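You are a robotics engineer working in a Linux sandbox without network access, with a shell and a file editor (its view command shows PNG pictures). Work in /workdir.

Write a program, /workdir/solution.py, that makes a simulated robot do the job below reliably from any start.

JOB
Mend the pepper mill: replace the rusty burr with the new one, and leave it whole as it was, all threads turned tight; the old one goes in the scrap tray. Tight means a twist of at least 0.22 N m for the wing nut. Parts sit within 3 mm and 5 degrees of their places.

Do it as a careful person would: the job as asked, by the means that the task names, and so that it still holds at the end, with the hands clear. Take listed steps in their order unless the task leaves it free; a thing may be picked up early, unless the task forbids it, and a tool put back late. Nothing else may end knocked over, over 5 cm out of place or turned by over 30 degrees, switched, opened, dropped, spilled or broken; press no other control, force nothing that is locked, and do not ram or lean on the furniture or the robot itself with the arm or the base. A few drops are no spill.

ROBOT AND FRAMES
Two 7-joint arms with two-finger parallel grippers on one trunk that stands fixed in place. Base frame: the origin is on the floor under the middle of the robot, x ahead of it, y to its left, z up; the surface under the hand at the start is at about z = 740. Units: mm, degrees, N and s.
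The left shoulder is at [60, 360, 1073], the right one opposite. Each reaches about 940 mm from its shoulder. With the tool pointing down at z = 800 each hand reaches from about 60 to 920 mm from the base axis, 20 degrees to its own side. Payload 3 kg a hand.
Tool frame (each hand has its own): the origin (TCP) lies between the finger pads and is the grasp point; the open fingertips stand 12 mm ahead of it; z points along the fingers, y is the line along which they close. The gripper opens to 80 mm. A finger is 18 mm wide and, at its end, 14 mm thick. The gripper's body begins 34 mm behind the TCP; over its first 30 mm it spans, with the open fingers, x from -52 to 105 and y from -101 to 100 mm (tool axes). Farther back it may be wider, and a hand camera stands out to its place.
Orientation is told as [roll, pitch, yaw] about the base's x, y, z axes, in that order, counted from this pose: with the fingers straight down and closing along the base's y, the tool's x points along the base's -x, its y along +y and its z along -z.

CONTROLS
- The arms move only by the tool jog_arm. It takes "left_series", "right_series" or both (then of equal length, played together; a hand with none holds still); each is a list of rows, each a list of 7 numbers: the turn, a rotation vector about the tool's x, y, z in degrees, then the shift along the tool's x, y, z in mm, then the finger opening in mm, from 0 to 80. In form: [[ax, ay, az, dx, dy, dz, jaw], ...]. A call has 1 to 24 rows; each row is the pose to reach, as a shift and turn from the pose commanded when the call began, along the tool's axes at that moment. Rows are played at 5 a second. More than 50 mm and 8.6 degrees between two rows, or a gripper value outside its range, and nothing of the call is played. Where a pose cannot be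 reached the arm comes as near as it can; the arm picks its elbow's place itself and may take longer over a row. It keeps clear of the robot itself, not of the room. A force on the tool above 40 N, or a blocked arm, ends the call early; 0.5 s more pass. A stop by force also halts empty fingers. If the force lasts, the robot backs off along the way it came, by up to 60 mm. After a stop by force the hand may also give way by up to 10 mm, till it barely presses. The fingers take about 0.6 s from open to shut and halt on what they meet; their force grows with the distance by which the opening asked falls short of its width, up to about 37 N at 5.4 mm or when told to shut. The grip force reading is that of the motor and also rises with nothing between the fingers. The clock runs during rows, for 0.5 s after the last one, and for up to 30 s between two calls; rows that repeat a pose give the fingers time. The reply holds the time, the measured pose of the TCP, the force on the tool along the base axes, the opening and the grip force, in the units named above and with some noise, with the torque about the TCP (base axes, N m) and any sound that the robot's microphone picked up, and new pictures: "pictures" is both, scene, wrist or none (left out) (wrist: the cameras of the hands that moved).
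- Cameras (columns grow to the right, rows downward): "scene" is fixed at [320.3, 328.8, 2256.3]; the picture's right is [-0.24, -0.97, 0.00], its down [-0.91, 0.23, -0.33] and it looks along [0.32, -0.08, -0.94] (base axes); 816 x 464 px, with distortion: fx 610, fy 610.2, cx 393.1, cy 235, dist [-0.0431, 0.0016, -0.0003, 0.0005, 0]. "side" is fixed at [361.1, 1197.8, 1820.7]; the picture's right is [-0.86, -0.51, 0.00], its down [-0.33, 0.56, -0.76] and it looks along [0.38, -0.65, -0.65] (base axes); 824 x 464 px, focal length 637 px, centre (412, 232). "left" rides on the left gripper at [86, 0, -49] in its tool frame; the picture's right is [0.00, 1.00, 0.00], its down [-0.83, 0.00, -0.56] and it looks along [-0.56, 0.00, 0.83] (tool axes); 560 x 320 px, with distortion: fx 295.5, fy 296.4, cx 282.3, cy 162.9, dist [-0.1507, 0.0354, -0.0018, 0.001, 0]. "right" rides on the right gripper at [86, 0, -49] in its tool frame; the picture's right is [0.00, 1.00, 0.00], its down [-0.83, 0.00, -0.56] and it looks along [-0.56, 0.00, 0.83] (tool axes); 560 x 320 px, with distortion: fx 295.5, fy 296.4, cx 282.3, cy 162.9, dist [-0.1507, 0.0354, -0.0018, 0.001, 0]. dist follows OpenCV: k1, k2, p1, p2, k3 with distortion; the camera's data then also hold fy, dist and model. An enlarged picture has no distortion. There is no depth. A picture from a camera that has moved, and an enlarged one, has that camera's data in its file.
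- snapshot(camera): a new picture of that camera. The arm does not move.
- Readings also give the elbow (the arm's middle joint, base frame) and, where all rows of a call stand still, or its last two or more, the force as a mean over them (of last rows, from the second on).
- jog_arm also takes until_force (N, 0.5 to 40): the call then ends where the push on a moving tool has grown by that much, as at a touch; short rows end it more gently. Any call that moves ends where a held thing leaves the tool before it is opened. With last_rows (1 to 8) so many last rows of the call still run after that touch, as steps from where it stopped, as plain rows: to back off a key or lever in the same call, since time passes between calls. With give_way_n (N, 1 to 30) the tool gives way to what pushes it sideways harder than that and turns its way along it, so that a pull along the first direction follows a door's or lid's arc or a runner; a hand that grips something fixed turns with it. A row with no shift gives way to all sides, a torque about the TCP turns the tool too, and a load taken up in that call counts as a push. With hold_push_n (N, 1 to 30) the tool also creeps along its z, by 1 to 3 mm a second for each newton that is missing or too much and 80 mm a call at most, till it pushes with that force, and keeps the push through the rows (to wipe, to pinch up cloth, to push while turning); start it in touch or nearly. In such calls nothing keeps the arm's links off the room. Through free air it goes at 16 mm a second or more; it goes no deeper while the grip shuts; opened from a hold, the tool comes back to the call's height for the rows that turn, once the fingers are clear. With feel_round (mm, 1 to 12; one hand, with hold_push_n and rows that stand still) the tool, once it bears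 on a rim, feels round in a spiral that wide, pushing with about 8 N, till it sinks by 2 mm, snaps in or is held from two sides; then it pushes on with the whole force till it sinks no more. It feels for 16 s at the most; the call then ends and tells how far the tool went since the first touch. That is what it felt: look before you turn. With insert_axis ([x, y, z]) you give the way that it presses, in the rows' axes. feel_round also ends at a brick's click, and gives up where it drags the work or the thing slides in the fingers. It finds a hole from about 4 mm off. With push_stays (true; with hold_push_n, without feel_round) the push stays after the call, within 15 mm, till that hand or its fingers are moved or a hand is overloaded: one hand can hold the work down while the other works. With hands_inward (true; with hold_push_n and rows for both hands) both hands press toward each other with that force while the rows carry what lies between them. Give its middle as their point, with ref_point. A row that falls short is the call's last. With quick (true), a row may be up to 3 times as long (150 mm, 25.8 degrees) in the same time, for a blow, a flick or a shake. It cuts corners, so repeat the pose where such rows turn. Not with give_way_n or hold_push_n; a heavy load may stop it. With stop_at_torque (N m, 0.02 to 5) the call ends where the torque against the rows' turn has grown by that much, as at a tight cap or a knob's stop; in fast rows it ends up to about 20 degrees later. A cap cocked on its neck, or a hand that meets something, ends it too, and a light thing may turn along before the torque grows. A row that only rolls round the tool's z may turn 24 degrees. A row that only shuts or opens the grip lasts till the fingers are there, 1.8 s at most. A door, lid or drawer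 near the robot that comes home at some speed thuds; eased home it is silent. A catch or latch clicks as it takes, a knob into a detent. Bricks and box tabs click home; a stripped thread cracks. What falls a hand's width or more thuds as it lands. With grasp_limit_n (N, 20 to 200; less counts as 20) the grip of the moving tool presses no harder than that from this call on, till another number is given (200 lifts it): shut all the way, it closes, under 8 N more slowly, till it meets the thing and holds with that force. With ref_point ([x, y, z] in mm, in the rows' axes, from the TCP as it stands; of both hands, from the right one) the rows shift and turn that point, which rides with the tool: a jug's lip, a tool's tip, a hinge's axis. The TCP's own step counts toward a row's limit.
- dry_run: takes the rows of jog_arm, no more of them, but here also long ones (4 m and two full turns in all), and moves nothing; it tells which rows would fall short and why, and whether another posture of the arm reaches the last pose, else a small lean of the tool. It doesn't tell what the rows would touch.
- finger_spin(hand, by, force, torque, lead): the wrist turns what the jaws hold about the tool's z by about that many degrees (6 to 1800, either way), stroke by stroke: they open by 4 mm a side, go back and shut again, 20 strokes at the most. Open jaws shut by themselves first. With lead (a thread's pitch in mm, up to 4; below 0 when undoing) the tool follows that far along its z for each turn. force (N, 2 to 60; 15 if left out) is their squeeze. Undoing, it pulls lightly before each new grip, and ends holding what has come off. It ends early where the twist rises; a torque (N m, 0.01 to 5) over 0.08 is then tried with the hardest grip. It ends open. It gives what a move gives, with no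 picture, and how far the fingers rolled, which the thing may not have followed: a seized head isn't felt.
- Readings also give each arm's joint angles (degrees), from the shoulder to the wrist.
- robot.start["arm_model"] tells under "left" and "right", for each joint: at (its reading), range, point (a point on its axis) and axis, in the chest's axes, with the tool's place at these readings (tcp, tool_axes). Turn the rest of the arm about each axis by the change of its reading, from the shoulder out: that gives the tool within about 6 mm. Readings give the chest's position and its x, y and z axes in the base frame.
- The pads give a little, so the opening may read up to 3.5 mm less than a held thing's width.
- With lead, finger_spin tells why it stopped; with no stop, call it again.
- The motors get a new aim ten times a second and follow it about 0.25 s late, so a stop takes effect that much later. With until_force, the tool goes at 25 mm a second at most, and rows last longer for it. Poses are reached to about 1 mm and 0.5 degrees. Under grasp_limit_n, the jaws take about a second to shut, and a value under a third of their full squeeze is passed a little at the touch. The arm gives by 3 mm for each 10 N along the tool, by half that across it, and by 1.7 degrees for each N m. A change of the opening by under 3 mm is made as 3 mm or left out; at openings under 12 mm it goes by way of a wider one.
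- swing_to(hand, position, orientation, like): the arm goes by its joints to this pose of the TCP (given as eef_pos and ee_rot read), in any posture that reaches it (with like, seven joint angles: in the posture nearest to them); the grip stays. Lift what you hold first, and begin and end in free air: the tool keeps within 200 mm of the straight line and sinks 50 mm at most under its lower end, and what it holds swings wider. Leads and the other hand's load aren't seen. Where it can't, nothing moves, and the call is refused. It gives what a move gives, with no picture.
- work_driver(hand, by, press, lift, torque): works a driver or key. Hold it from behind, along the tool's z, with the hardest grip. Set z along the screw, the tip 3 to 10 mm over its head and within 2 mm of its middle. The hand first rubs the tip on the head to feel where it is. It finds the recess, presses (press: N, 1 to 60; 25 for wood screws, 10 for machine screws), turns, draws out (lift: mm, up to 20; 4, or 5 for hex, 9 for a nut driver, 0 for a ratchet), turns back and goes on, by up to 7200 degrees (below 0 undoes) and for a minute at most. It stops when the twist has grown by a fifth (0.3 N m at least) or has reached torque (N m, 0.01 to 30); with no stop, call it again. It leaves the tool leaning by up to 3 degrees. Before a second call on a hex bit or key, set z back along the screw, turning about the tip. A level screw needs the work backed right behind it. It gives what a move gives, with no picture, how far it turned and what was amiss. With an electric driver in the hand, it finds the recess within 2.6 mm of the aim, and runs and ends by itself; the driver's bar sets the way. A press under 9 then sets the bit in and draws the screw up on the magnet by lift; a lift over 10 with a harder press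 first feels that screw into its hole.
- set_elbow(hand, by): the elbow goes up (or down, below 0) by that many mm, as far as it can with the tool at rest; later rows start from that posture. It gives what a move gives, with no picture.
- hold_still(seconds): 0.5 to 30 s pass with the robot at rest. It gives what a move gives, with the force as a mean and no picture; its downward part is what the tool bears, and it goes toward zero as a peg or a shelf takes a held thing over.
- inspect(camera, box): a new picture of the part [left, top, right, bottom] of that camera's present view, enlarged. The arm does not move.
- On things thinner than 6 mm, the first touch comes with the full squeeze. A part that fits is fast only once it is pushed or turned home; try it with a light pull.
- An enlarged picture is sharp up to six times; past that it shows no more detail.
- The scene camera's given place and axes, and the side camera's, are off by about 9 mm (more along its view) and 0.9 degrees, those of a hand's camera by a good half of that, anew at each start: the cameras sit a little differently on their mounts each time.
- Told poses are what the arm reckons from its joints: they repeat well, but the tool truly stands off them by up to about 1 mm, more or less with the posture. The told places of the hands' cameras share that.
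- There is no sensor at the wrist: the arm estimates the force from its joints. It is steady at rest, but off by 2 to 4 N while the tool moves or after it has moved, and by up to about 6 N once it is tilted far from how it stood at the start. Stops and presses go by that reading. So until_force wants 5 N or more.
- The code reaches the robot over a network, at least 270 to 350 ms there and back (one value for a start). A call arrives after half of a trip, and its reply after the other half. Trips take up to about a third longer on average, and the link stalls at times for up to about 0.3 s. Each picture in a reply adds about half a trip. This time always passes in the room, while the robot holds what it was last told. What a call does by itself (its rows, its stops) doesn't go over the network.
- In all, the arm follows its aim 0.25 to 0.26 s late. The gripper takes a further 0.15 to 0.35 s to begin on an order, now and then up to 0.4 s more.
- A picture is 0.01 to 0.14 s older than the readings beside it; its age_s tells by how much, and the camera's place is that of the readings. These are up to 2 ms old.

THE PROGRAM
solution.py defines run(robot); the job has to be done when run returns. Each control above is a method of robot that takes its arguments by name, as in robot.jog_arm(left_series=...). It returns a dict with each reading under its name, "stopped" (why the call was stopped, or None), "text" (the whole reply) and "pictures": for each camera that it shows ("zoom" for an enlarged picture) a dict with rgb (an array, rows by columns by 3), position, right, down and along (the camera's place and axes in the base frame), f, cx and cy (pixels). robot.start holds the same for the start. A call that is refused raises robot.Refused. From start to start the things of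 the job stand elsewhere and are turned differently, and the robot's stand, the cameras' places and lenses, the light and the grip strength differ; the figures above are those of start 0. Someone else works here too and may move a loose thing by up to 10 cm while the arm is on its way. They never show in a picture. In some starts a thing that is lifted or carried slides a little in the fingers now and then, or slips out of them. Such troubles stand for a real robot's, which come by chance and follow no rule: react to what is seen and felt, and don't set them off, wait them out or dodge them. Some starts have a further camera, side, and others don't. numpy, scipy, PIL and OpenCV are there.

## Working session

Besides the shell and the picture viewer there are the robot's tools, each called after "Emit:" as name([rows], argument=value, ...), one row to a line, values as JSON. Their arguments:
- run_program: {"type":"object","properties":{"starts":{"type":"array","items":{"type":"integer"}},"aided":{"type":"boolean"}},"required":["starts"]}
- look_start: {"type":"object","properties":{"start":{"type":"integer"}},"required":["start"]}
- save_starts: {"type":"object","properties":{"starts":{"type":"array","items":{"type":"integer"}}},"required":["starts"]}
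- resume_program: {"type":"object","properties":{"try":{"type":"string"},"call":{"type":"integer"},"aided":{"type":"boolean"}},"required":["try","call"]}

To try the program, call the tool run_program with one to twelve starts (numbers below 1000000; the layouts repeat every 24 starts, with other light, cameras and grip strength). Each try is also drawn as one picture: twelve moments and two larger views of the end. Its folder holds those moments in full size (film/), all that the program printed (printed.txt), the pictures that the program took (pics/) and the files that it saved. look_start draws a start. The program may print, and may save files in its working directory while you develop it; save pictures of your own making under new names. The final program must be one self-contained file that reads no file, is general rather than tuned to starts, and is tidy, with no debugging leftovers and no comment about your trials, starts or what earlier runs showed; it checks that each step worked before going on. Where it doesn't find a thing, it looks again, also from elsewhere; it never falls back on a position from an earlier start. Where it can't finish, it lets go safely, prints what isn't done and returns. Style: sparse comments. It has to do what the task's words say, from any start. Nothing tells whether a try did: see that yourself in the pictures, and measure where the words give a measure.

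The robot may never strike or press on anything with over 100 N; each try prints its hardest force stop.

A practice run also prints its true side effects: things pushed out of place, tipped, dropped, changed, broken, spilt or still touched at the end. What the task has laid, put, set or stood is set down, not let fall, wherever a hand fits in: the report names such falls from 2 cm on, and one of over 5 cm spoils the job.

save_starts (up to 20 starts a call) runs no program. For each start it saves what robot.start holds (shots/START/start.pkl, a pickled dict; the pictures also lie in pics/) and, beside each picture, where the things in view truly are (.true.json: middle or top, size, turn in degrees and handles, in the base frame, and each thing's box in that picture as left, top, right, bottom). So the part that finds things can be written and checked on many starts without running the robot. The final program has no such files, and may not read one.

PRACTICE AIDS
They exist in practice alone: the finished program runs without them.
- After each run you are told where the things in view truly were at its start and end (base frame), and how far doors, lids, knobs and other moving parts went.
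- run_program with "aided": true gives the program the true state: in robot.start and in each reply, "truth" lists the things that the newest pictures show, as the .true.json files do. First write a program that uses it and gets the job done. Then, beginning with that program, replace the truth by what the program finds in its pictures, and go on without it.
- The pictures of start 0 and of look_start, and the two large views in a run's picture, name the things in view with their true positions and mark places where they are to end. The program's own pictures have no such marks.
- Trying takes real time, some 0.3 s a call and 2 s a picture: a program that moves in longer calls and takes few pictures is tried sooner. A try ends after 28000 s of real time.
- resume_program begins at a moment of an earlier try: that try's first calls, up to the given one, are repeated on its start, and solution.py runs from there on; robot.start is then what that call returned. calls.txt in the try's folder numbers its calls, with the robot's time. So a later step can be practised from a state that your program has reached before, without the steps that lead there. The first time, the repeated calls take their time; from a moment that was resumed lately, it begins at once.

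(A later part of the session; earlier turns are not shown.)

```bash
cd /workdir && sed -n 1290,1750p solution.py
```

```text
        pose, share = fit(solids, before, [view], slack, 7, pivot)
        if share < 0.5:
            mask = colour_mask(view, part.solids, self.things(part), 0)
            swings = [arm.pose @ frame(slide * UP, pitch=pitch) @ part.hold
                      for pitch in range(-90, 91, 6) for slide in (0, 6)]
            swings += [before @ frame(yaw=yaw) for yaw in range(-30, 31, 6) if part in self.nuts]
            for swing in sorted(swings, key=lambda swing: -overlap(view, part.solids, swing, *mask))[:3]:
                other, other_share = fit(solids, swing, [view], slack, 7, pivot)
                if other_share > max(share + 0.15, 0.5):
                    pose, share = other, other_share
        if share > 0.35:
            part.hold = inverse(arm.pose) @ pose
        return tilt_of(inverse(before) @ part.now) > 8

    def lift(self, part):
        mounted = part.mounted
        if mounted and part in self.nuts:
            self.unscrew(part)
        part.arm.shift((part.rise if mounted else 25) * UP, pace=8)

    def carry(self, part, pose, above):
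        """Bring the held part over a pose, no higher than the things on its way demand."""
        def lifted(tool):
            bottom = apply(tool, bulk)[:, 2].min() - self.table
            for height in range(70, 206, 15):
                higher = arm.drawn_in(raised(tool, max(height - bottom, 0)))
                if min(clearance(apply(higher, bulk), known), arm.forearm_clearance(higher, known)) > 25:
                    break
            return higher

        arm, known, goal = part.arm, self.things(part), raised(pose @ inverse(part.hold), above)
        bulk = np.concatenate([hand_points(arm.gap), apply(part.hold, box_points(part.solids, 12.0))])
        if not arm.over(goal):
            way = [lifted(arm.between(arm.pose, goal, k / 15)) for k in range(16)]
            ridge = ConvexHull([*enumerate(tool[2, 3] for tool in way), (0, 0), (15, 0)]).vertices
            arm.move(way[-1], via=[way[k] for k in sorted(ridge)[:-3]])
        arm.go(goal, height=ALOFT + 60)

    def release(self, part):
        arm, part.pose, part.arm = part.arm, part.now, None
        arm.set_jaw(min(max(part.opening, arm.gap + 14), 80))
        arm.back_off()

    def free_place(self, arm, part, beside, turns, grip, lie):
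        """A pose on bare table near a spot beside the mill, with room for the hand at one of the turns."""
        wish, known, corners = self.mill[:3, 3] + (*beside, 0), self.things(part), corners_of(part.solids)
        spots = [spot for spot in wish + lattice((-240, 240), (-240, 240), (0, 0), 20)
                 if all(480 < apart(spot, hand.shoulder) < 725 for hand in (arm, self.owner(part)))]
        for stand in ((0, 15, 430), (-60, 15, 480), (60, 15, 480)):
            view = self.view_of(arm, wish, *stand)
            bare = likeness(cv2.medianBlur(view.rgb, 5), view.table)["table"] > 0.4
            for spot, turn in product(sorted(spots, key=lambda spot: apart(spot, wish)), turns):
                pose = frame(yaw=arm.bearing(spot) + turn * arm.sign - arm.angles(lie @ grip)[2]) @ lie
                low, high = apply(pose, corners).min(axis=0), apply(pose, corners).max(axis=0)
                offset = spot - np.append((low + high)[:2] / 2, low[2])
                pose = frame(offset) @ pose
                ground = offset + lattice(*zip(low[:2] - 25, high[:2] + 25), (low[2], low[2]), 6)
                pixels, tool = view.project(ground), self.grounded(pose @ grip, part.opening)
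                if (view.shows(pixels).all() and bare[tuple(pixels.astype(int).T[::-1])].mean() > 0.97
                        and clearance(ground + 5 * UP, known) > 10 and self.room(arm, part, tool, part.opening) > 12):
                    return pose
        raise Trouble(f"there is no room for the {part.name}")

    def usual_place(self, part):
        grip = part.grips[0] if part.arm is None else inverse(part.hold)
        if part is self.burr:
            socket = self.block[:3, 3] + 5 * UP
            return frame(socket, self.left.bearing(socket) - yaw_of(grip @ tool_at((0, 0, 0), 0)))
        lie = frame(pitch=part.stance)
        if sag(lie @ grip, part.width) > (lie @ grip)[2, 3] - lowest(part.solids, lie) + 5:
            lie = lie @ part.grips[0] @ inverse(grip)  # it has swung too far in the fingers to be righted
        turns = [part.turn + more for more in (0, 30, -30, 90)]
        return self.free_place(self.owner(part), part, part.beside, turns, grip, lie)

    def set_down(self, part, pose):
        arm = part.arm
        goal = pose @ inverse(part.hold)
        self.carry(part, pose, 40)
        for _ in range(3):
            swung = self.check_hold(part)
            better = pose @ inverse(part.hold)
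            if not swung or points_down(better) and self.room(arm, part, raised(better, 3), arm.gap) > 0:
                goal = better
            if not swung:
                break
            goal = raised(goal, self.table - lowest(part.solids, goal @ part.hold))
            arm.go(raised(goal, 40))
        arm.go(raised(goal, 20))
        height = arm.lower(raised(goal, -8)) - 8
        if height > 12:
            raise Blocked(f"something lies where the {part.name} was to go")
        self.release(part)
        if tilt_of(part.pose) < 10:
            part.pose = frame((*part.pose[:2, 3], pose[2, 3]), yaw_of(part.pose))

    def handle(self, part, deliver, settled=lambda part: False):
        """Take a part and deliver it, beginning anew wherever it slips away or does not get there."""
        for _ in range(8):
            try:
                if part.arm is None:
                    self.take(part)
                if deliver(part):
                    return
            except Slipped:
                arm, part.pose, part.arm = part.arm, part.now, None
                arm.set_jaw(part.opening)
                self.search(part)
                if settled(part):
                    return
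            except Blocked:
                for arm in (self.left, self.right):
                    if arm.at[2] < self.table + 220:
                        with suppress(Slipped):
                            arm.shift(30 * UP, pace=8)
        raise Trouble(f"the {part.name} does not get to its place")

    def park(self, part):
        def lay_aside(part):
            self.lift(part)
            pose, room = None, 0
            if places:
                pose, _, room = self.best_grip(part.arm, part, places.pop(), [inverse(part.hold)])
            self.set_down(part, pose if room > 0 else self.usual_place(part))
            return True

        def settled(part):
            if not self.on_table(part):
                places[:] = [self.usual_place(part)]
            return self.on_table(part)

        places = [self.usual_place(part)]
        self.handle(part, lay_aside, settled)

    def take_off(self, part):
        """Park a part of the mill. If it falls where the other parts bar the way, it is left for later."""
        if part.mounted:
            part.done = False
            try:
                self.park(part)
            except OutOfReach:
                if part.mounted:
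                    raise

    def empty_hopper(self):
        """Tip the hopper out low over bare table. Returns its tipped pose."""
        def pour(part):
            self.lift(part)
            pivot = frame((*(place @ grip)[:2, 3], self.table + 90), heading(place[:3, 1]) - 90)
            tips = [pivot @ frame(pitch=angle) @ frame(-grip[:3, 3]) @ grip for angle in (0, 50, 100, 125)]
            self.carry(part, tips[0] @ part.hold, 0)
            part.arm.move(tips[-1], via=tips[1:-1], rest=3)
            part.arm.move(tips[0], via=tips[-2:0:-1])
            self.set_down(part, part.pose)
            return True

        grip = self.hopper.grips[0]
        place = self.free_place(self.left, self.hopper, (-60, 320), (-120, -115, -125), grip, frame(pitch=100))
        self.handle(self.hopper, pour, self.on_table)
        return place

    def fetch_strays(self):
        for part in self.covers:
            if not self.on_table(part):
                with suppress(OutOfReach):
                    self.search(part)
                if part in self.nuts and (part.lost or self.in_hopper(part, part.pose)):
                    part.pose, part.lost = self.empty_hopper(), True
            if not self.on_table(part):
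                self.park(part)

    def clear_base(self):
        """Fetch whatever has fallen onto the mill or into the hopper. The burr comes out first if it bars the way."""
        try:
            self.fetch_strays()
        except OutOfReach:
            self.scrap()
            self.take_off(self.burr)
            self.fetch_strays()

    def gauge(self, burr, home):
        """Touch the mill's plate with the burr's pin, to learn how far the burr has slid down in the fingers."""
        goal = frame((-12, 0, 15)) @ home @ inverse(burr.hold)
        burr.arm.go(raised(goal, burr.rise - 12))
        slide = burr.arm.lower(raised(goal, -12)) - 12
        burr.hold = burr.hold @ frame(-slide * UP)
        burr.arm.shift(6 * UP)

    def insert(self, part, home):
        """Lower the held part into place, trying round about wherever it bears too early."""
        arm, slack = part.arm, 10.5 if part in self.nuts else 3.5 if part is self.hopper else 6
        tries = [(offset, 0) for offset in RINGS]
        if part is self.crank:
            sense = 1 if arm.yaw < arm.bearing(arm.at) - 45 else -1
            tries = list(zip(RINGS[:1] * 5 + RINGS[:7] * 2 + RINGS, cycle(sense * twist for twist in TWISTS)))
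        if part is self.burr:
            self.gauge(part, home)
        centre, level, count = home, np.inf, 0
        while count < len(tries):
            offset, twist = tries[count]
            aim = frame(offset) @ centre
            goal = aim @ frame(yaw=twist) @ inverse(part.hold)
            if level < np.inf:
                arm.shift(4 * UP)
            arm.settle(raised(goal, min(level + 4.5, part.rise)))
            height = arm.lower(raised(goal, -4)) - 4
            if slack < height < level - 4:
                self.check_hold(part)
                height = part.now[2, 3] - home[2, 3]
            if height < slack:
                return True
            if height < level - 1.2:
                centre, level, count = aim, height, 0
            count += 1
        return False

    def point_crank(self):
        """Turn the seated crank to where it pointed before, with the hexagon in the middle of its play."""
        crank = self.crank
        for _ in range(3):
            error = yaw_of(inverse(crank.home) @ crank.now)
            if abs(error) < 1:
                break
            crank.arm.shift(0.2 * UP, -error, spin=5)
            self.check_hold(crank)
        for turn in (-HEX_PLAY, 2 * HEX_PLAY, -HEX_PLAY):
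            crank.arm.shift(0.1 * UP, turn, spin=5)

    def mount(self, part):
        arm = part.arm
        self.lift(part)
        for _ in range(3):
            home, _, room = self.best_grip(arm, part, part.home, [inverse(part.hold)])
            if part in self.nuts:
                home = frame(home[:3, 3], arm.bearing(home[:3, 3]) + 100 + yaw_of(part.now) - arm.yaw)
                room = 0 if tilt_of(part.now) < 20 else -np.inf
            if room < -3:
                break
            if part is self.burr and apart(part.now[:3, 3], home[:3, 3]) > 90:
                self.carry(part, frame(-125 * self.mill[:3, 1]) @ home, part.rise + 3)  # to pass between the posts
            self.carry(part, home, part.rise + 3)
            if not self.check_hold(part):
                break
        if room < -3 or not self.insert(part, home):
            arm.shift(part.rise * UP, pace=8)
            self.set_down(part, self.usual_place(part))
            return False
        fast = part not in self.nuts or self.screw(part)
        if part is self.crank:
            self.point_crank()
        if part is self.bridge:
            arm.shift(BRIDGE_PLAY * self.mill[:3, 0], rest=1)  # so that it rocks less under the first nut
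        self.release(part)
        return self.seated(part, home) and fast

    def seated(self, part, home):
        """See whether a part that has just been let go sits in its place."""
        views, slack = [], 3.2 if part is self.hopper else 5
        for stands in (ROUND_ABOUT[2:0:-1], ROUND_ABOUT[::3]):
            views += [self.view_of(self.left, apply(self.mill, 145 * UP), *stand) for stand in stands]
            if part in (self.crank, *self.nuts):
                pose, share = self.pointing(part, views)
            else:
                pose, share = fit(part.solids, home, views, (1, 1, 3, 2, 2, 3), reach=5, others=self.things(part))
            askew = part is self.crank and abs(yaw_of(inverse(home) @ pose)) > 4
            placed = apart(pose[:3, 3], home[:3, 3]) < 3 and -7 < pose[2, 3] - home[2, 3] < slack
            if share > 0.35 and placed and tilt_of(pose) < 5 and not askew:
                part.pose = frame(home[:3, 3], yaw_of(pose))
                return True
        if share > 0.5:
            part.pose = pose
        else:
            self.search(part)
        return False

    def put_on(self, part):
        if not part.done:
            self.handle(part, self.mount)
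            part.done = True

    # ------------------------------------------------------------ threads

    def wind_back(self, nut, turn, rise=0.0):
        """Let go of the nut and turn the hand by itself, with the fingertips lifted over the wings."""
        arm = self.left
        arm.holding = False
        rows = [[0, 0, 0, 0, 0, -rise, arm.jaw], [0, 0, 0, 0, 0, -rise, nut.opening]]
        if turn:
            way = [(0, 12), *[(k / 8, 24) for k in range(9)], (1, 14), (1, 5), (1, 0)]
            rows += [[0, 0, -turn * share, 0, 0, -rise - lift, nut.opening] for share, lift in way]
        if arm.play(rows):
            raise Slipped("the hand has met something beside the wing nut")

    def stroke(self, turn, after=(), **options):
        """Grip the nut and turn it along its thread."""
        arm = self.left
        rows = [[0, 0, -turn * k / 8, 0, 0, -LEAD * turn * k / 8, 0] for k in range(9)]
        stopped = arm.play(rows + [np.add(rows[-1], (0, 0, 0, 0, 0, -rise, 0)) for rise in after], **options)
        if not NUT_GAPS[0] < arm.gap < NUT_GAPS[1]:
            raise Slipped("the wing nut is not in the fingers")
        return stopped

    def unscrew(self, nut):
        """Turn the nut up its stud till it follows a light pull. One that sits high is pulled first."""
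        arm = self.left
        end, high = arm.bearing(arm.at) + 100, int(nut.pose[2, 3] > nut.home[2, 3] + 5)
        turns = [0] * high + [np.clip(end - arm.yaw, 0, 188)] + [180] * 24
        for stroke, turn in enumerate(turns):
            level = arm.at[2] + LEAD * turn
            self.stroke(turn, after=(4.5, 4.5))
            if arm.at[2] - level > 2.1:
                arm.holding, self.strokes = True, max(self.strokes, stroke)
                return
            sink = 0.6 * (stroke < 4)
            self.wind_back(nut, -180 * (stroke >= high), -4.5 - sink)
            nut.hold = frame(-sink * UP) @ nut.hold
        raise Trouble("the wing nut does not come off")

    def screw(self, nut):
        """Run a nut that lies on its stud down the thread, and tell whether it has come tight."""
        arm = self.left
        arm.set_jaw(nut.opening)
        arm.settle(tool_at(nut.home[:3, 3] + 23 * UP, arm.yaw))
        arm.set_jaw(0)
        arm.shift(-UP)
        for _ in range(self.strokes - 2):
            stopped = self.stroke(-180, stop_at_torque=0.7)
            if stopped:
                break
            self.wind_back(nut, 180)
        return self.tighten(nut)

    def grip_afresh(self, nut, turn):
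        """Turn the hand back and take the nut again. Returns the twist that is read with the fingers open."""
        arm = self.left
        self.wind_back(nut, turn)
        arm.shift(0 * UP, rest=4)
        idle = arm.twist
        if not arm.clasp(*NUT_GAPS):
            raise Slipped("the wing nut is not in the fingers")
        return idle

    def tighten(self, nut):
        """Turn the nut on, slowly and then in steps, till it comes up hard or its wings force the fingers."""
        arm, rubbing, lag = self.left, False, 0.0
        end = arm.bearing(arm.at) - 80
        for _ in range(12):
            idle, peak = self.grip_afresh(nut, lag + 180 * (arm.yaw + lag < end + 7)), 0.0
            while not rubbing and arm.yaw > end + 5:
                turn = max(end - arm.yaw, -92)
                rubbing = arm.shift(LEAD * turn * UP, turn, spin=4, stop_at_torque=RUBBING)
            for _ in range(int((arm.yaw - end) // 4)):
                gap = arm.gap
                arm.shift(-4 * LEAD * UP, -4, rest=2)
                peak = max(peak, arm.twist - idle)
                prised, skidded = arm.gap > max(gap + 1, 22.5), arm.twist - idle < peak - 0.7
                if peak > (FIRM if prised or skidded else HARD_UP):
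                    return True
                if arm.gap > 24:
                    break
            lag = 2 * max(arm.gap - 17, 0)  # the wings fall behind as they wedge the fingers apart
        return peak > FIRM

    # ------------------------------------------------------------ steps

    def in_tray(self, part):
        points = apply(inverse(self.tray) @ part.pose, corners_of(part.solids))
        return np.all(np.abs(points).max(axis=0) < (92, 62, 48))

    def lay_in_tray(self, part):
        arm = self.right
        self.lift(part)
        if arm.angles(arm.pose)[1] < -20:
            arm.go(tool_at((self.tray[0, 3] - 50, self.tray[1, 3], self.table + 235), 0, -20), height=self.table + 235)
        for _ in range(4):
            along = nearest(yaw_of(self.tray), 170, 180)
            goal = tool_at(self.tray[:3, 3] - 3 * unit(along) + 23 * UP, along, 33)
            arm.go(frame(60 * unit(along)) @ raised(goal, 170), height=self.table + 190)
            tray, share = fit(TRAY, self.tray, [arm.look()], (6, 6, 0, 0, 0, 5), 10, others=self.things(TRAY_WALLS))
            if share > 0.4:
                break
            arm.go(arm.drawn_in(frame(110 * unit(along - 90)) @ raised(arm.pose, 90)))
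            tray = self.tray_in(arm.look())
            self.tray = self.tray if tray is None else tray
        else:
            raise Trouble("the scrap tray is not to be found")
        goal, self.tray = tray @ inverse(self.tray) @ goal, tray
        arm.go(raised(goal, 60))
        arm.go(raised(goal, 30))
        arm.lower(raised(goal, -12))
        self.release(part)
        if not self.sighted(part, arm.look()):
            self.search(part)
        return self.in_tray(part)

    def scrap(self):
        """Lay the rusty burr in the tray. Should it fall in, it is laid down anew if a hand can get at it."""
        if not self.rusty.done:
            try:
                self.handle(self.rusty, self.lay_in_tray)
            except OutOfReach:
                if self.rusty.lost or not self.in_tray(self.rusty):
                    raise
            self.rusty.done = True

    def steps(self):
        near, far = self.nuts
        return [("take off the crank", self.take_off, self.crank),
                ("take off the first wing nut", self.take_off, near),
                ("take off the second wing nut", self.take_off, far),
                ("take off the bridge", self.take_off, self.bridge),
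                ("take off the hopper", self.take_off, self.hopper),
                ("clear the base", self.clear_base),
                ("lay the rusty burr in the tray", self.scrap),
                ("put in the new burr", self.put_on, self.burr),
                ("put on the hopper", self.put_on, self.hopper),
                ("put on the bridge", self.put_on, self.bridge),
                ("screw on the first wing nut", self.put_on, far),
                ("screw on the second wing nut", self.put_on, near),
                ("put on the crank", self.put_on, self.crank)]

    def mend(self):
        """Work through the steps. A part that has fallen into the mill is got out by taking the mill apart again."""
        self.to_do = [("find the mill, the tray and the new burr", self.survey)] + self.steps()
        spare_rounds = 2
        while self.to_do:
            _, action, *parts = self.to_do[0]
            try:
                action(*parts)
                self.to_do.pop(0)
            except OutOfReach:
                in_mill = any(not self.on_table(part) and apart(part.spot, self.mill[:3, 3]) < 200 for part in parts)
                if not (in_mill and spare_rounds):
                    raise
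                self.to_do, spare_rounds = self.steps(), spare_rounds - 1

    def finish(self):
        """Put down whatever is still held and take the hands away."""
        for part in self.parts:
            if part.arm is not None:
                with suppress(Trouble, self.robot.Refused):
                    if not part.mounted:
                        self.set_down(part, self.usual_place(part))
            if part.arm is not None:
                with suppress(Trouble, self.robot.Refused):
                    part.arm.lower(raised(part.arm.pose, self.table - part.arm.at[2]))
                    self.release(part)
        for arm in (self.left, self.right):
            with suppress(Trouble, self.robot.Refused):
                self.withdraw(arm)


def run(robot):
    job = Job(robot)
    try:
        job.mend()
        print("The mill is mended.")
    except Exception as trouble:
        print(f"Stopped: {trouble}. Not done: {'; '.join(step[0] for step in job.to_do)}.")
    job.finish()
```

Emit:
run_program(starts=[2012,2013,2014,2015,2016,2017,2018,2019,2020,2021,2022,2023])

```text
start 2012: the program ran to its end; ended at 1208 s after 480 calls; force stops 0; side effects: none; picture: runs/065_start2012/film.png
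truly, at the start (base frame, mm): burr middle [689.0, -30.0, 813.0], turned -116.0 degrees; green hopper middle [800.0, 120.0, 840.0], turned -90.0 degrees; red bridge middle [800.0, 120.0, 883.0], turned -90.0 degrees; crank middle [833.0, 101.0, 927.0], turned -30.0 degrees; wing nut middle [800.0, 180.0, 892.0], turned -90.0 degrees; wing nut middle [800.0, 60.0, 892.0], turned -90.0 degrees; rusty burr middle [800.0, 120.0, 861.0], turned -90.0 degrees; scrap tray top [820.0, -195.0, 744.0], turned -90.0 degrees
truly, at the end (base frame, mm): burr middle [800.0, 120.0, 861.0], turned -148.0 degrees; green hopper middle [800.0, 120.0, 840.0], turned -93.0 degrees; red bridge middle [801.0, 120.0, 883.0], turned -90.0 degrees; crank middle [834.0, 102.0, 927.0], turned -29.0 degrees; wing nut middle [800.0, 180.0, 893.0], turned 85.0 degrees; wing nut middle [800.0, 60.0, 892.0], turned -114.0 degrees; rusty burr middle [820.0, -196.0, 757.0], turned 91.0 degrees; scrap tray top [820.0, -195.0, 744.0], turned -90.0 degrees
The mill is mended.

start 2013: the program ran to its end; ended at 1209 s after 493 calls; force stops 0; side effects: none; picture: runs/065_start2013/film.png
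truly, at the start (base frame, mm): burr middle [709.0, -69.0, 813.0], turned -59.0 degrees; green hopper middle [800.0, 120.0, 840.0], turned -90.0 degrees; red bridge middle [800.0, 120.0, 883.0], turned -90.0 degrees; crank middle [833.0, 101.0, 927.0], turned -30.0 degrees; wing nut middle [800.0, 180.0, 892.0], turned -90.0 degrees; wing nut middle [800.0, 60.0, 892.0], turned -90.0 degrees; rusty burr middle [800.0, 120.0, 861.0], turned -90.0 degrees; scrap tray top [820.0, -195.0, 744.0], turned -90.0 degrees; spindle block middle [709.0, -69.0, 750.0], turned -59.0 degrees
truly, at the end (base frame, mm): burr middle [800.0, 120.0, 861.0], turned -89.0 degrees; green hopper middle [801.0, 120.0, 840.0], turned -94.0 degrees; red bridge middle [801.0, 120.0, 883.0], turned -90.0 degrees; crank middle [834.0, 101.0, 927.0], turned -29.0 degrees; wing nut middle [800.0, 180.0, 893.0], turned 85.0 degrees; wing nut middle [800.0, 60.0, 892.0], turned -127.0 degrees; rusty burr middle [819.0, -197.0, 757.0], turned 92.0 degrees; scrap tray top [820.0, -195.0, 744.0], turned -90.0 degrees
The mill is mended.

start 2014: the program ran to its end; ended at 1209 s after 480 calls; force stops 0; side effects: none; picture: runs/065_start2014/film.png
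truly, at the start (base frame, mm): burr middle [636.0, -21.0, 813.0], turned -88.0 degrees; green hopper middle [800.0, 120.0, 840.0], turned -90.0 degrees; red bridge middle [800.0, 120.0, 883.0], turned -90.0 degrees; crank middle [833.0, 101.0, 927.0], turned -30.0 degrees; wing nut middle [800.0, 180.0, 892.0], turned -90.0 degrees; wing nut middle [800.0, 60.0, 892.0], turned -90.0 degrees; rusty burr middle [800.0, 120.0, 861.0], turned -90.0 degrees; scrap tray top [820.0, -195.0, 744.0], turned -90.0 degrees
truly, at the end (base frame, mm): burr middle [800.0, 119.0, 861.0], turned -87.0 degrees; green hopper middle [800.0, 119.0, 840.0], turned -93.0 degrees; red bridge middle [801.0, 119.0, 883.0], turned -90.0 degrees; crank middle [834.0, 102.0, 927.0], turned -27.0 degrees; wing nut middle [800.0, 180.0, 893.0], turned 85.0 degrees; wing nut middle [800.0, 60.0, 892.0], turned -133.0 degrees; rusty burr middle [820.0, -185.0, 756.0], turned 90.0 degrees; scrap tray top [820.0, -194.0, 744.0], turned -90.0 degrees
The mill is mended.

start 2015: the program ran to its end; ended at 1485 s after 629 calls; force stops 0; side effects: none; picture: runs/065_start2015/film.png
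truly, at the start (base frame, mm): burr middle [732.0, -52.0, 813.0], turned -80.0 degrees; green hopper middle [800.0, 120.0, 840.0], turned -90.0 degrees; red bridge middle [800.0, 120.0, 883.0], turned -90.0 degrees; crank middle [833.0, 101.0, 927.0], turned -30.0 degrees; wing nut middle [800.0, 180.0, 892.0], turned -90.0 degrees; wing nut middle [800.0, 60.0, 892.0], turned -90.0 degrees; rusty burr middle [800.0, 120.0, 861.0], turned -90.0 degrees; scrap tray top [820.0, -195.0, 744.0], turned -90.0 degrees
truly, at the end (base frame, mm): burr middle [800.0, 120.0, 861.0], turned -88.0 degrees; green hopper middle [800.0, 119.0, 840.0], turned -93.0 degrees; red bridge middle [801.0, 119.0, 883.0], turned -90.0 degrees; crank middle [834.0, 102.0, 927.0], turned -28.0 degrees; wing nut middle [800.0, 180.0, 893.0], turned 82.0 degrees; wing nut middle [800.0, 60.0, 892.0], turned -140.0 degrees; rusty burr middle [822.0, -193.0, 757.0], turned 92.0 degrees; scrap tray top [820.0, -194.0, 744.0], turned -90.0 degrees
The mill is mended.

start 2016: the program ran to its end; ended at 1421 s after 548 calls; force stops 0; side effects: none; picture: runs/065_start2016/film.png
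truly, at the start (base frame, mm): burr middle [716.0, -80.0, 813.0], turned -107.0 degrees; green hopper middle [800.0, 120.0, 840.0], turned -90.0 degrees; red bridge middle [800.0, 120.0, 883.0], turned -90.0 degrees; crank middle [833.0, 101.0, 927.0], turned -30.0 degrees; wing nut middle [800.0, 180.0, 892.0], turned -90.0 degrees; wing nut middle [800.0, 60.0, 892.0], turned -90.0 degrees; rusty burr middle [800.0, 120.0, 861.0], turned -90.0 degrees; scrap tray top [820.0, -195.0, 744.0], turned -90.0 degrees
truly, at the end (base frame, mm): burr middle [800.0, 120.0, 861.0], turned -89.0 degrees; green hopper middle [800.0, 120.0, 840.0], turned -76.0 degrees; red bridge middle [801.0, 120.0, 883.0], turned -90.0 degrees; crank middle [834.0, 101.0, 927.0], turned -29.0 degrees; wing nut middle [800.0, 180.0, 893.0], turned 84.0 degrees; wing nut middle [800.0, 60.0, 892.0], turned -106.0 degrees; rusty burr middle [819.0, -187.0, 756.0], turned 91.0 degrees; scrap tray top [820.0, -195.0, 744.0], turned -90.0 degrees
The mill is mended.

start 2017: the program ran to its end; ended at 1184 s after 466 calls; force stops 0; side effects: none; picture: runs/065_start2017/film.png
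truly, at the start (base frame, mm): burr middle [701.0, -22.0, 813.0], turned -99.0 degrees; green hopper middle [800.0, 120.0, 840.0], turned -90.0 degrees; red bridge middle [800.0, 120.0, 883.0], turned -90.0 degrees; crank middle [833.0, 101.0, 927.0], turned -30.0 degrees; wing nut middle [800.0, 180.0, 892.0], turned -90.0 degrees; wing nut middle [800.0, 60.0, 892.0], turned -90.0 degrees; rusty burr middle [800.0, 120.0, 861.0], turned -90.0 degrees; scrap tray top [820.0, -195.0, 744.0], turned -90.0 degrees
truly, at the end (base frame, mm): burr middle [800.0, 120.0, 861.0], turned -90.0 degrees; green hopper middle [800.0, 120.0, 840.0], turned -94.0 degrees; red bridge middle [801.0, 120.0, 883.0], turned -90.0 degrees; crank middle [833.0, 100.0, 927.0], turned -30.0 degrees; wing nut middle [800.0, 180.0, 893.0], turned 84.0 degrees; wing nut middle [800.0, 60.0, 892.0], turned -103.0 degrees; rusty burr middle [818.0, -197.0, 757.0], turned 92.0 degrees; scrap tray top [820.0, -195.0, 744.0], turned -90.0 degrees
The mill is mended.

start 2018: the program ran to its end; ended at 1165 s after 462 calls; force stops 0; side effects: none; picture: runs/065_start2018/film.png
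truly, at the start (base frame, mm): burr middle [637.0, -27.0, 813.0], turned -95.0 degrees; green hopper middle [800.0, 120.0, 840.0], turned -90.0 degrees; red bridge middle [800.0, 120.0, 883.0], turned -90.0 degrees; crank middle [833.0, 101.0, 927.0], turned -30.0 degrees; wing nut middle [800.0, 180.0, 892.0], turned -90.0 degrees; wing nut middle [800.0, 60.0, 892.0], turned -90.0 degrees; rusty burr middle [800.0, 120.0, 861.0], turned -90.0 degrees; scrap tray top [820.0, -195.0, 744.0], turned -90.0 degrees; spindle block middle [637.0, -27.0, 750.0], turned -95.0 degrees
truly, at the end (base frame, mm): burr middle [800.0, 120.0, 861.0], turned -89.0 degrees; green hopper middle [800.0, 120.0, 840.0], turned -94.0 degrees; red bridge middle [801.0, 119.0, 883.0], turned -90.0 degrees; crank middle [834.0, 101.0, 927.0], turned -29.0 degrees; wing nut middle [800.0, 180.0, 893.0], turned 85.0 degrees; wing nut middle [800.0, 60.0, 892.0], turned -105.0 degrees; rusty burr middle [819.0, -199.0, 757.0], turned 92.0 degrees; scrap tray top [820.0, -195.0, 744.0], turned -90.0 degrees
The mill is mended.

start 2019: the program ran to its end; ended at 1217 s after 484 calls; force stops 0; side effects: none; picture: runs/065_start2019/film.png
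truly, at the start (base frame, mm): burr middle [681.0, -22.0, 813.0], turned -75.0 degrees; green hopper middle [800.0, 120.0, 840.0], turned -90.0 degrees; red bridge middle [800.0, 120.0, 883.0], turned -90.0 degrees; crank middle [833.0, 101.0, 927.0], turned -30.0 degrees; wing nut middle [800.0, 180.0, 892.0], turned -90.0 degrees; wing nut middle [800.0, 60.0, 892.0], turned -90.0 degrees; rusty burr middle [800.0, 120.0, 861.0], turned -90.0 degrees; scrap tray top [820.0, -195.0, 744.0], turned -90.0 degrees; spindle block middle [681.0, -22.0, 750.0], turned -75.0 degrees
truly, at the end (base frame, mm): burr middle [800.0, 120.0, 861.0], turned -89.0 degrees; green hopper middle [801.0, 120.0, 840.0], turned -95.0 degrees; red bridge middle [801.0, 120.0, 883.0], turned -90.0 degrees; crank middle [833.0, 101.0, 927.0], turned -29.0 degrees; wing nut middle [800.0, 180.0, 893.0], turned 84.0 degrees; wing nut middle [800.0, 60.0, 892.0], turned -103.0 degrees; rusty burr middle [819.0, -194.0, 757.0], turned 91.0 degrees; scrap tray top [820.0, -195.0, 744.0], turned -90.0 degrees
The mill is mended.

start 2020: the program ran to its end; ended at 1262 s after 498 calls; force stops 0; side effects: none; picture: runs/065_start2020/film.png
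truly, at the start (base frame, mm): burr middle [662.0, -29.0, 813.0], turned -118.0 degrees; green hopper middle [800.0, 120.0, 840.0], turned -90.0 degrees; red bridge middle [800.0, 120.0, 883.0], turned -90.0 degrees; crank middle [833.0, 101.0, 927.0], turned -30.0 degrees; wing nut middle [800.0, 180.0, 892.0], turned -90.0 degrees; wing nut middle [800.0, 60.0, 892.0], turned -90.0 degrees; rusty burr middle [800.0, 120.0, 861.0], turned -90.0 degrees; scrap tray top [820.0, -195.0, 744.0], turned -90.0 degrees
truly, at the end (base frame, mm): burr middle [800.0, 119.0, 861.0], turned -148.0 degrees; green hopper middle [801.0, 120.0, 840.0], turned -95.0 degrees; red bridge middle [801.0, 119.0, 883.0], turned -90.0 degrees; crank middle [834.0, 101.0, 927.0], turned -28.0 degrees; wing nut middle [800.0, 180.0, 893.0], turned 85.0 degrees; wing nut middle [800.0, 60.0, 892.0], turned -127.0 degrees; rusty burr middle [820.0, -195.0, 757.0], turned 91.0 degrees; scrap tray top [820.0, -195.0, 744.0], turned -90.0 degrees
The mill is mended.

start 2021: the program ran to its end; ended at 1264 s after 496 calls; force stops 0; side effects: none; picture: runs/065_start2021/film.png
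truly, at the start (base frame, mm): burr middle [751.0, -54.0, 813.0], turned -115.0 degrees; green hopper middle [800.0, 120.0, 840.0], turned -90.0 degrees; red bridge middle [800.0, 120.0, 883.0], turned -90.0 degrees; crank middle [833.0, 101.0, 927.0], turned -30.0 degrees; wing nut middle [800.0, 180.0, 892.0], turned -90.0 degrees; wing nut middle [800.0, 60.0, 892.0], turned -90.0 degrees; rusty burr middle [800.0, 120.0, 861.0], turned -90.0 degrees; scrap tray top [820.0, -195.0, 744.0], turned -90.0 degrees; spindle block middle [751.0, -54.0, 750.0], turned -115.0 degrees; scrap tray middle [820.0, -195.0, 754.0], turned -90.0 degrees
truly, at the end (base frame, mm): burr middle [800.0, 120.0, 861.0], turned -149.0 degrees; green hopper middle [800.0, 120.0, 840.0], turned -98.0 degrees; red bridge middle [801.0, 120.0, 883.0], turned -90.0 degrees; crank middle [834.0, 101.0, 927.0], turned -29.0 degrees; wing nut middle [800.0, 180.0, 893.0], turned 85.0 degrees; wing nut middle [800.0, 60.0, 892.0], turned -101.0 degrees; rusty burr middle [819.0, -196.0, 757.0], turned 91.0 degrees; scrap tray top [820.0, -195.0, 744.0], turned -90.0 degrees
The mill is mended.

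start 2022: the program ran to its end; ended at 1260 s after 493 calls; force stops 0; side effects: none; picture: runs/065_start2022/film.png
truly, at the start (base frame, mm): burr middle [671.0, -23.0, 813.0], turned -85.0 degrees; green hopper middle [800.0, 120.0, 840.0], turned -90.0 degrees; red bridge middle [800.0, 120.0, 883.0], turned -90.0 degrees; crank middle [833.0, 101.0, 927.0], turned -30.0 degrees; wing nut middle [800.0, 180.0, 892.0], turned -90.0 degrees; wing nut middle [800.0, 60.0, 892.0], turned -90.0 degrees; rusty burr middle [800.0, 120.0, 861.0], turned -90.0 degrees; scrap tray top [820.0, -195.0, 744.0], turned -90.0 degrees; spindle block middle [671.0, -23.0, 750.0], turned -85.0 degrees; scrap tray middle [820.0, -195.0, 754.0], turned -90.0 degrees
truly, at the end (base frame, mm): burr middle [801.0, 120.0, 861.0], turned -88.0 degrees; green hopper middle [801.0, 120.0, 840.0], turned -76.0 degrees; red bridge middle [801.0, 120.0, 883.0], turned -90.0 degrees; crank middle [834.0, 101.0, 927.0], turned -28.0 degrees; wing nut middle [800.0, 180.0, 893.0], turned 85.0 degrees; wing nut middle [800.0, 60.0, 892.0], turned -122.0 degrees; rusty burr middle [821.0, -196.0, 757.0], turned 92.0 degrees; scrap tray top [820.0, -195.0, 744.0], turned -90.0 degrees
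The mill is mended.

start 2023: the program ran to its end; ended at 1553 s after 631 calls; force stops 0; side effects: none; picture: runs/065_start2023/film.png
truly, at the start (base frame, mm): burr middle [661.0, -57.0, 813.0], turned -67.0 degrees; green hopper middle [800.0, 120.0, 840.0], turned -90.0 degrees; red bridge middle [800.0, 120.0, 883.0], turned -90.0 degrees; crank middle [833.0, 101.0, 927.0], turned -30.0 degrees; wing nut middle [800.0, 180.0, 892.0], turned -90.0 degrees; wing nut middle [800.0, 60.0, 892.0], turned -90.0 degrees; rusty burr middle [800.0, 120.0, 861.0], turned -90.0 degrees; scrap tray top [820.0, -195.0, 744.0], turned -90.0 degrees; scrap tray middle [820.0, -195.0, 754.0], turned -90.0 degrees; spindle block middle [661.0, -57.0, 750.0], turned -67.0 degrees
truly, at the end (base frame, mm): burr middle [800.0, 120.0, 861.0], turned -89.0 degrees; green hopper middle [801.0, 120.0, 840.0], turned -121.0 degrees; red bridge middle [801.0, 120.0, 883.0], turned -90.0 degrees; crank middle [834.0, 102.0, 927.0], turned -29.0 degrees; wing nut middle [800.0, 180.0, 893.0], turned 87.0 degrees; wing nut middle [800.0, 60.0, 892.0], turned -103.0 degrees; rusty burr middle [820.0, -187.0, 756.0], turned 91.0 degrees; scrap tray top [820.0, -195.0, 744.0], turned -90.0 degrees
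The mill is mended.
```

```bash
cd /workdir && cp solution.py dev/final_v13.py; ls runs/065_start2015 | head; ls runs/065_start2015/film | head -20; head -c 1500 runs/065_start2015/calls.txt; echo; tail -n 30 runs/065_start2015/calls.txt | cut -c1-250; cat runs/065_start20*/printed.txt | sort | uniq -c
```

```text
calls.txt
film
film.png
pics
printed.txt
solution.py
00_0s.png
01_48s.png
02_85s.png
03_147s.png
04_216s.png
05_345s.png
06_484s.png
07_711s.png
08_836s.png
09_1039s.png
10_1215s.png
11_1485s.png
1 2.7 s jog_arm
2 5.2 s jog_arm
3 5.5 s snapshot
4 9.8 s jog_arm
5 10.8 s jog_arm
6 13.7 s jog_arm
7 14.7 s jog_arm
8 19.0 s jog_arm
9 20.0 s jog_arm
10 23.7 s jog_arm
11 24.7 s jog_arm
12 28.4 s jog_arm
13 29.4 s jog_arm
14 32.9 s jog_arm
15 34.0 s jog_arm
16 37.8 s jog_arm
17 39.0 s jog_arm
18 47.9 s jog_arm
19 52.6 s jog_arm
20 53.6 s jog_arm
21 56.9 s jog_arm
22 57.9 s jog_arm
23 61.2 s jog_arm
24 62.3 s jog_arm
25 67.1 s jog_arm
26 68.2 s jog_arm
27 73.0 s jog_arm
28 77.3 s jog_arm
29 79.1 s jog_arm
30 84.0 s jog_arm
31 85.0 s jog_arm
32 89.4 s jog_arm
33 93.6 s jog_arm
34 94.7 s jog_arm
35 96.1 s jog_arm
36 100.0 s jog_arm
37 101.3 s jog_arm
38 102.6 s jog_arm
39 103.9 s jog_arm
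40 105.6 s jog_arm
41 107.3 s jog_arm
42 112.3 s jog_arm
43 113.5 s jog_arm
44 114.5 s jog_arm
45 115.9 s jog_arm
46 119.2 s jog_arm
47 120.8 s jog_arm
48 122.3 s jog_arm
49 124.1 s jog_arm
50 125.2 s jog_arm
51 129.9 s jog_arm
52 133.2 s jog_arm
53 134.3 s jog_arm
54 138.8 s jog_arm
55 139.9 s jog_arm
56 141.2 s jog_arm
57 145.3 s jog_arm
58 146.6 s jog_arm
59 147.9 s jog_arm
60 149.2 s jog_arm
61 151.0 s jog_arm
62 154.1 s jog_arm
63 158.3 s jog_arm
64 161.8 s jog_arm
65 166.1 s jog_arm
66 169.7 s jog_arm
67 174.0 s jog_arm
68 177.5 s jog_arm
69 181.8 s jog_arm
70 185.2 s jog_arm
71 189.5 s jog_arm
72 192.9 s jog_arm
73 197.2 s jog_arm
74 200.7 s jog_arm
75 204.9 s jog_arm
76 208.4 s jog_arm
77 212.7 s jog_arm
78 216.1 s jog_arm
79 220.5 s jog_arm
80 224.0 s jog_arm
81 228.2 s jog_arm
82 231.7
599 1431.5 s jog_arm
600 1433.1 s jog_arm
601 1435.8 s jog_arm
602 1437.5 s jog_arm
603 1438.5 s jog_arm
604 1439.8 s jog_arm
605 1441.5 s jog_arm
606 1442.8 s jog_arm
607 1444.0 s jog_arm
608 1446.0 s jog_arm
609 1447.4 s jog_arm
610 1448.5 s jog_arm
611 1450.2 s jog_arm
612 1451.5 s jog_arm
613 1452.8 s jog_arm
614 1455.9 s jog_arm
615 1457.5 s jog_arm
616 1459.4 s jog_arm
617 1460.5 s jog_arm
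618 1462.0 s jog_arm
619 1463.4 s jog_arm
620 1464.7 s jog_arm
621 1466.4 s jog_arm
622 1468.2 s jog_arm
623 1469.3 s jog_arm
624 1473.6 s jog_arm
625 1474.6 s jog_arm
626 1478.3 s jog_arm
627 1479.3 s jog_arm
628 1484.7 s jog_arm
     12 The mill is mended.
```

View /workdir/runs/065_start2023/film.png

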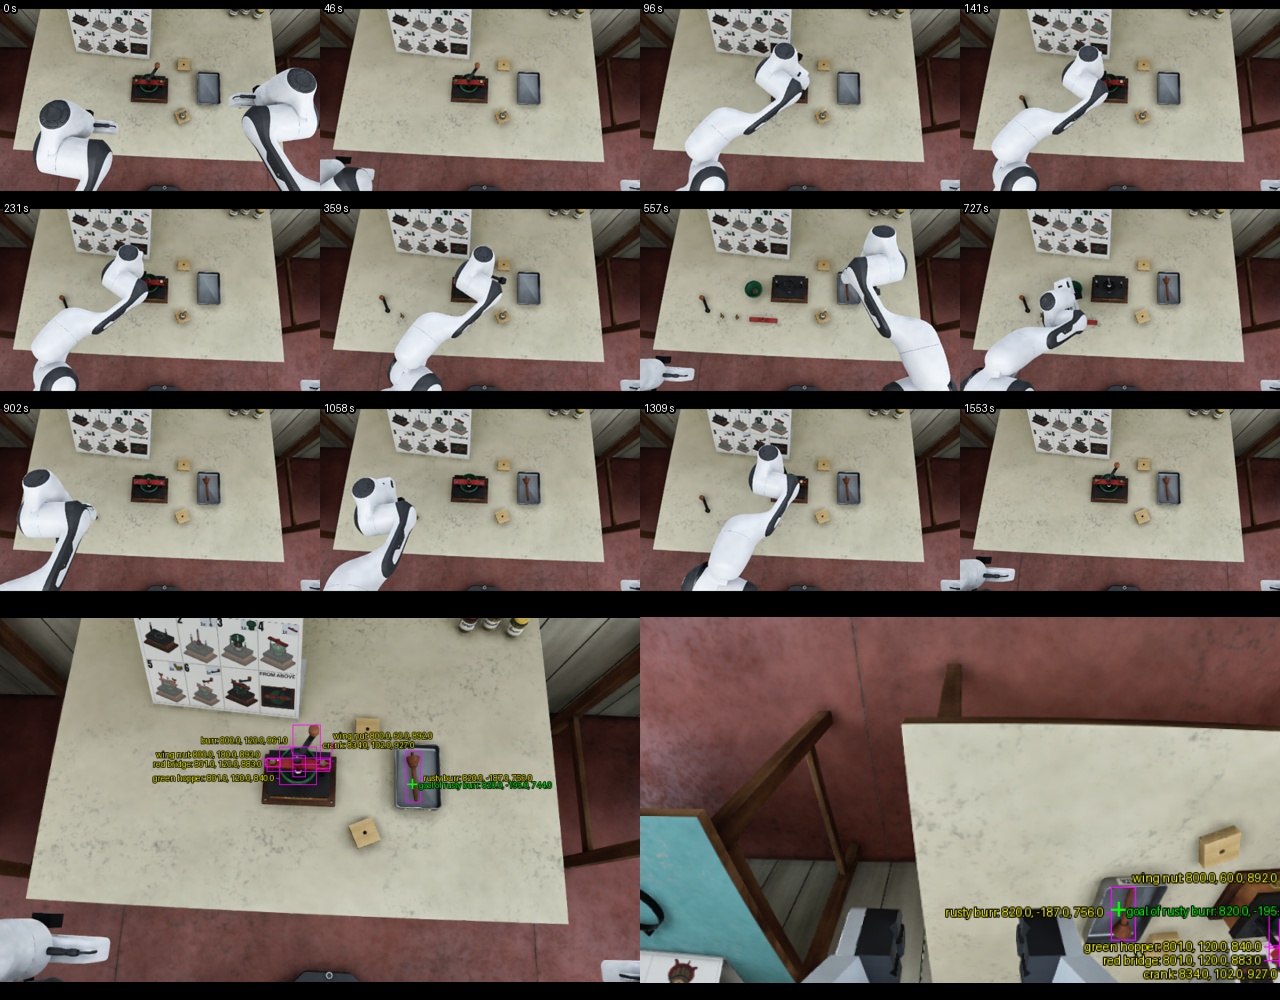

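```bash
cd /workdir && for d in runs/065_start20*; do echo "$d pics $(ls $d/pics/*.png | wc -l) | $(grep -v jog_arm $d/calls.txt | awk '{printf "%s:%s(%ss) ", $1,$4,$2}')"; done; ls runs/065_start2015/pics | grep png | tr '\n' ' '; cat dev/mont.py
```

```text
runs/065_start2012 pics 61 | 3:snapshot(5.3s) 205:swing_to(547.5s) 209:swing_to(558.5s) 
runs/065_start2013 pics 61 | 3:snapshot(6.2s) 210:swing_to(550.9s) 214:swing_to(560.3s) 
runs/065_start2014 pics 65 | 3:snapshot(5.3s) 209:swing_to(553.6s) 221:swing_to(586.7s) 
runs/065_start2015 pics 78 | 3:snapshot(5.5s) 133:hold_still(387.4s) 226:swing_to(602.9s) 554:hold_still(1308.1s) 579:hold_still(1379.7s) 
runs/065_start2016 pics 85 | 3:snapshot(5.6s) 89:hold_still(254.7s) 214:swing_to(579.8s) 261:hold_still(685.1s) 286:hold_still(759.5s) 
runs/065_start2017 pics 59 | 3:snapshot(6.0s) 210:swing_to(558.6s) 214:swing_to(568.0s) 
runs/065_start2018 pics 63 | 3:snapshot(5.9s) 40:hold_still(107.1s) 208:swing_to(553.0s) 212:swing_to(562.6s) 
runs/065_start2019 pics 61 | 3:snapshot(6.1s) 209:swing_to(558.5s) 213:swing_to(568.2s) 
runs/065_start2020 pics 66 | 3:snapshot(5.3s) 207:swing_to(554.9s) 211:swing_to(565.9s) 
runs/065_start2021 pics 66 | 3:snapshot(5.5s) 208:swing_to(561.5s) 212:swing_to(571.1s) 
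runs/065_start2022 pics 66 | 3:snapshot(5.9s) 209:swing_to(563.2s) 213:swing_to(574.3s) 252:hold_still(655.4s) 
runs/065_start2023 pics 100 | 3:snapshot(5.5s) 210:swing_to(545.0s) 222:swing_to(579.2s) 264:hold_still(660.7s) 372:hold_still(897.6s) 394:hold_still(950.4s) 
000_left.png 000_right.png 000_scene.png 000_side.png 004_scene.png 006_left.png 009_left.png 012_left.png 014_left.png 017_left.png 020_left.png 022_left.png 027_right.png 030_right.png 033_right.png 036_right.png 040_left.png 043_left.png 048_left.png 061_left.png 072_left.png 075_left.png 119_left.png 128_left.png 131_left.png 173_left.png 175_left.png 177_left.png 180_left.png 182_left.png 192_left.png 200_left.png 202_left.png 213_left.png 222_left.png 225_left.png 233_left.png 245_right.png 256_right.png 266_right.png 277_left.png 289_left.png 304_left.png 306_left.png 310_left.png 321_left.png 333_left.png 335_left.png 337_left.png 348_left.png 354_left.png 372_left.png 375_left.png 377_left.png 387_left.png 450_left.png 452_left.png 454_left.png 463_left.png 599_left.png 602_left.png 605_left.png 618_left.png 620_left.png 622_left.png 624_left.png 626_left.png 629_left.png 643_left.png 645_left.png 647_left.png 649_left.png 651_left.png 661_left.png 665_left.png 679_left.png 687_left.png 689_left.png import sys,glob,os
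from PIL import Image,ImageDraw
# usage: mont.py out cols scale files...
out,cols,sc=sys.argv[1],int(sys.argv[2]),float(sys.argv[3])
fs=sys.argv[4:]
ims=[Image.open(f).convert('RGB') for f in fs]
w,h=int(560*sc),int(320*sc)
W=Image.new('RGB',(w*cols,h*((len(ims)+cols-1)//cols)))
for i,(f,im) in enumerate(zip(fs,ims)):
    k=min(w/im.width,h/im.height); im=im.resize((int(im.width*k),int(im.height*k)),Image.LANCZOS)
    d=ImageDraw.Draw(im); d.rectangle([0,0,110,12],fill='black'); d.text((2,0),os.path.basename(f)[:-4],fill='yellow')
    W.paste(im,((i%cols)*w,(i//cols)*h))
W.save(out)
```

```bash
cd /workdir && for s in 2014 2016 2018 2020 2021 2022 2023; do echo $s; ls runs/065_start$s/pics | grep png | sed 's/.png//' | tr '\n' ' '; echo; done
P=runs/065_start2015/pics; python dev/mont.py /tmp/m2015.png 4 0.6 $P/{131,173,175,177,180,182,192,599,602,605,618,620,622,624,626,629,643,645,647,649}_left.png
```

```text
2014
000_left 000_right 000_scene 000_side 003_scene 005_left 008_left 011_left 013_left 016_left 019_left 022_left 027_right 030_right 032_right 035_right 040_left 043_left 047_left 061_left 072_left 075_left 119_left 128_left 131_left 172_left 181_left 183_left 194_left 202_left 206_left 217_left 228_right 238_right 248_right 254_right 257_right 259_right 261_right 268_left 280_left 295_left 297_left 300_left 311_left 323_left 325_left 327_left 336_left 346_left 348_left 350_left 360_left 424_left 426_left 429_left 439_left 498_left 500_left 503_left 513_left 520_left 527_left 535_left 537_left 
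2016
000_left 000_right 000_scene 000_side 004_scene 006_left 009_left 012_left 014_left 017_left 020_left 022_left 027_right 030_right 033_right 036_right 040_left 043_left 048_left 061_left 073_left 075_left 123_left 125_left 127_left 131_left 133_left 136_left 176_left 185_left 187_left 198_left 207_left 210_left 221_left 233_right 245_right 254_right 261_right 263_right 265_right 267_right 274_left 283_left 298_left 300_left 303_left 313_left 315_left 317_left 319_left 322_left 325_left 334_left 340_left 342_left 344_left 346_left 348_left 350_left 359_left 367_left 369_left 371_left 374_left 376_left 386_left 398_left 400_left 402_left 412_left 425_left 427_left 429_left 439_left 500_left 502_left 505_left 514_left 580_left 582_left 586_left 593_left 606_left 608_left 
2018
000_left 000_right 000_scene 000_side 004_scene 006_left 009_left 012_left 014_left 017_left 020_left 022_left 028_right 030_right 033_right 036_right 040_left 043_left 047_left 061_left 064_left 066_left 069_left 072_left 074_left 119_left 128_left 130_left 171_left 180_left 182_left 193_left 202_left 205_left 216_left 226_right 238_right 247_right 258_left 271_left 286_left 289_left 291_left 301_left 311_left 313_left 315_left 326_left 337_left 339_left 341_left 343_left 354_left 418_left 420_left 422_left 432_left 489_left 491_left 494_left 505_left 516_left 518_left 
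2020
000_left 000_right 000_scene 000_side 003_scene 005_left 008_left 011_left 013_left 016_left 019_left 021_left 026_right 029_right 032_right 035_right 039_left 042_left 047_left 060_left 072_left 074_left 116_left 125_left 128_left 169_left 178_left 180_left 191_left 199_left 203_left 214_left 226_right 237_right 246_right 257_left 270_left 282_left 285_left 288_left 299_left 309_left 311_left 313_left 325_left 327_left 329_left 331_left 333_left 344_left 354_left 356_left 359_left 367_left 432_left 434_left 436_left 444_left 499_left 501_left 504_left 515_left 519_left 545_left 554_left 556_left 
2021
000_left 000_right 000_scene 000_side 004_scene 006_left 009_left 012_left 014_left 017_left 020_left 022_left 027_right 030_right 033_right 036_right 040_left 043_left 048_left 061_left 072_left 075_left 119_left 128_left 131_left 172_left 181_left 183_left 194_left 203_left 206_left 215_left 227_right 239_right 247_right 258_left 271_left 286_left 288_left 291_left 303_left 312_left 314_left 316_left 327_left 339_left 341_left 343_left 353_left 416_left 418_left 420_left 423_left 425_left 427_left 430_left 433_left 440_left 495_left 497_left 501_left 511_left 517_left 544_left 552_left 554_left 
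2022
000_left 000_right 000_scene 000_side 004_scene 006_left 009_left 012_left 014_left 017_left 020_left 023_left 027_right 030_right 033_right 036_right 040_left 043_left 048_left 061_left 072_left 075_left 117_left 126_left 129_left 170_left 179_left 181_left 192_left 201_left 204_left 215_left 227_right 239_right 248_right 259_left 272_left 286_left 288_left 291_left 302_left 304_left 306_left 308_left 310_left 322_left 335_left 337_left 339_left 349_left 361_left 363_left 365_left 376_left 439_left 441_left 443_left 454_left 510_left 513_left 516_left 526_left 532_left 540_left 549_left 551_left 
2023
000_left 000_right 000_scene 000_side 004_scene 006_left 009_left 012_left 014_left 017_left 020_left 022_left 027_right 030_right 033_right 036_right 040_left 043_left 048_left 061_left 072_left 075_left 120_left 129_left 131_left 173_left 181_left 184_left 194_left 203_left 206_left 217_left 229_right 241_right 250_right 256_right 258_right 261_right 263_right 269_left 282_left 297_left 299_left 302_left 315_left 317_left 319_left 321_left 324_left 326_left 336_left 338_left 347_left 349_left 351_left 353_left 355_left 365_left 376_left 378_left 381_left 383_left 385_left 387_left 389_left 391_left 402_left 413_left 415_left 417_left 429_left 431_left 433_left 436_left 439_left 452_left 454_left 456_left 459_left 461_left 464_left 477_left 485_left 487_left 489_left 493_left 496_left 506_left 569_left 571_left 573_left 581_left 638_left 641_left 644_left 654_left 660_left 683_left 692_left 694_left 
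```

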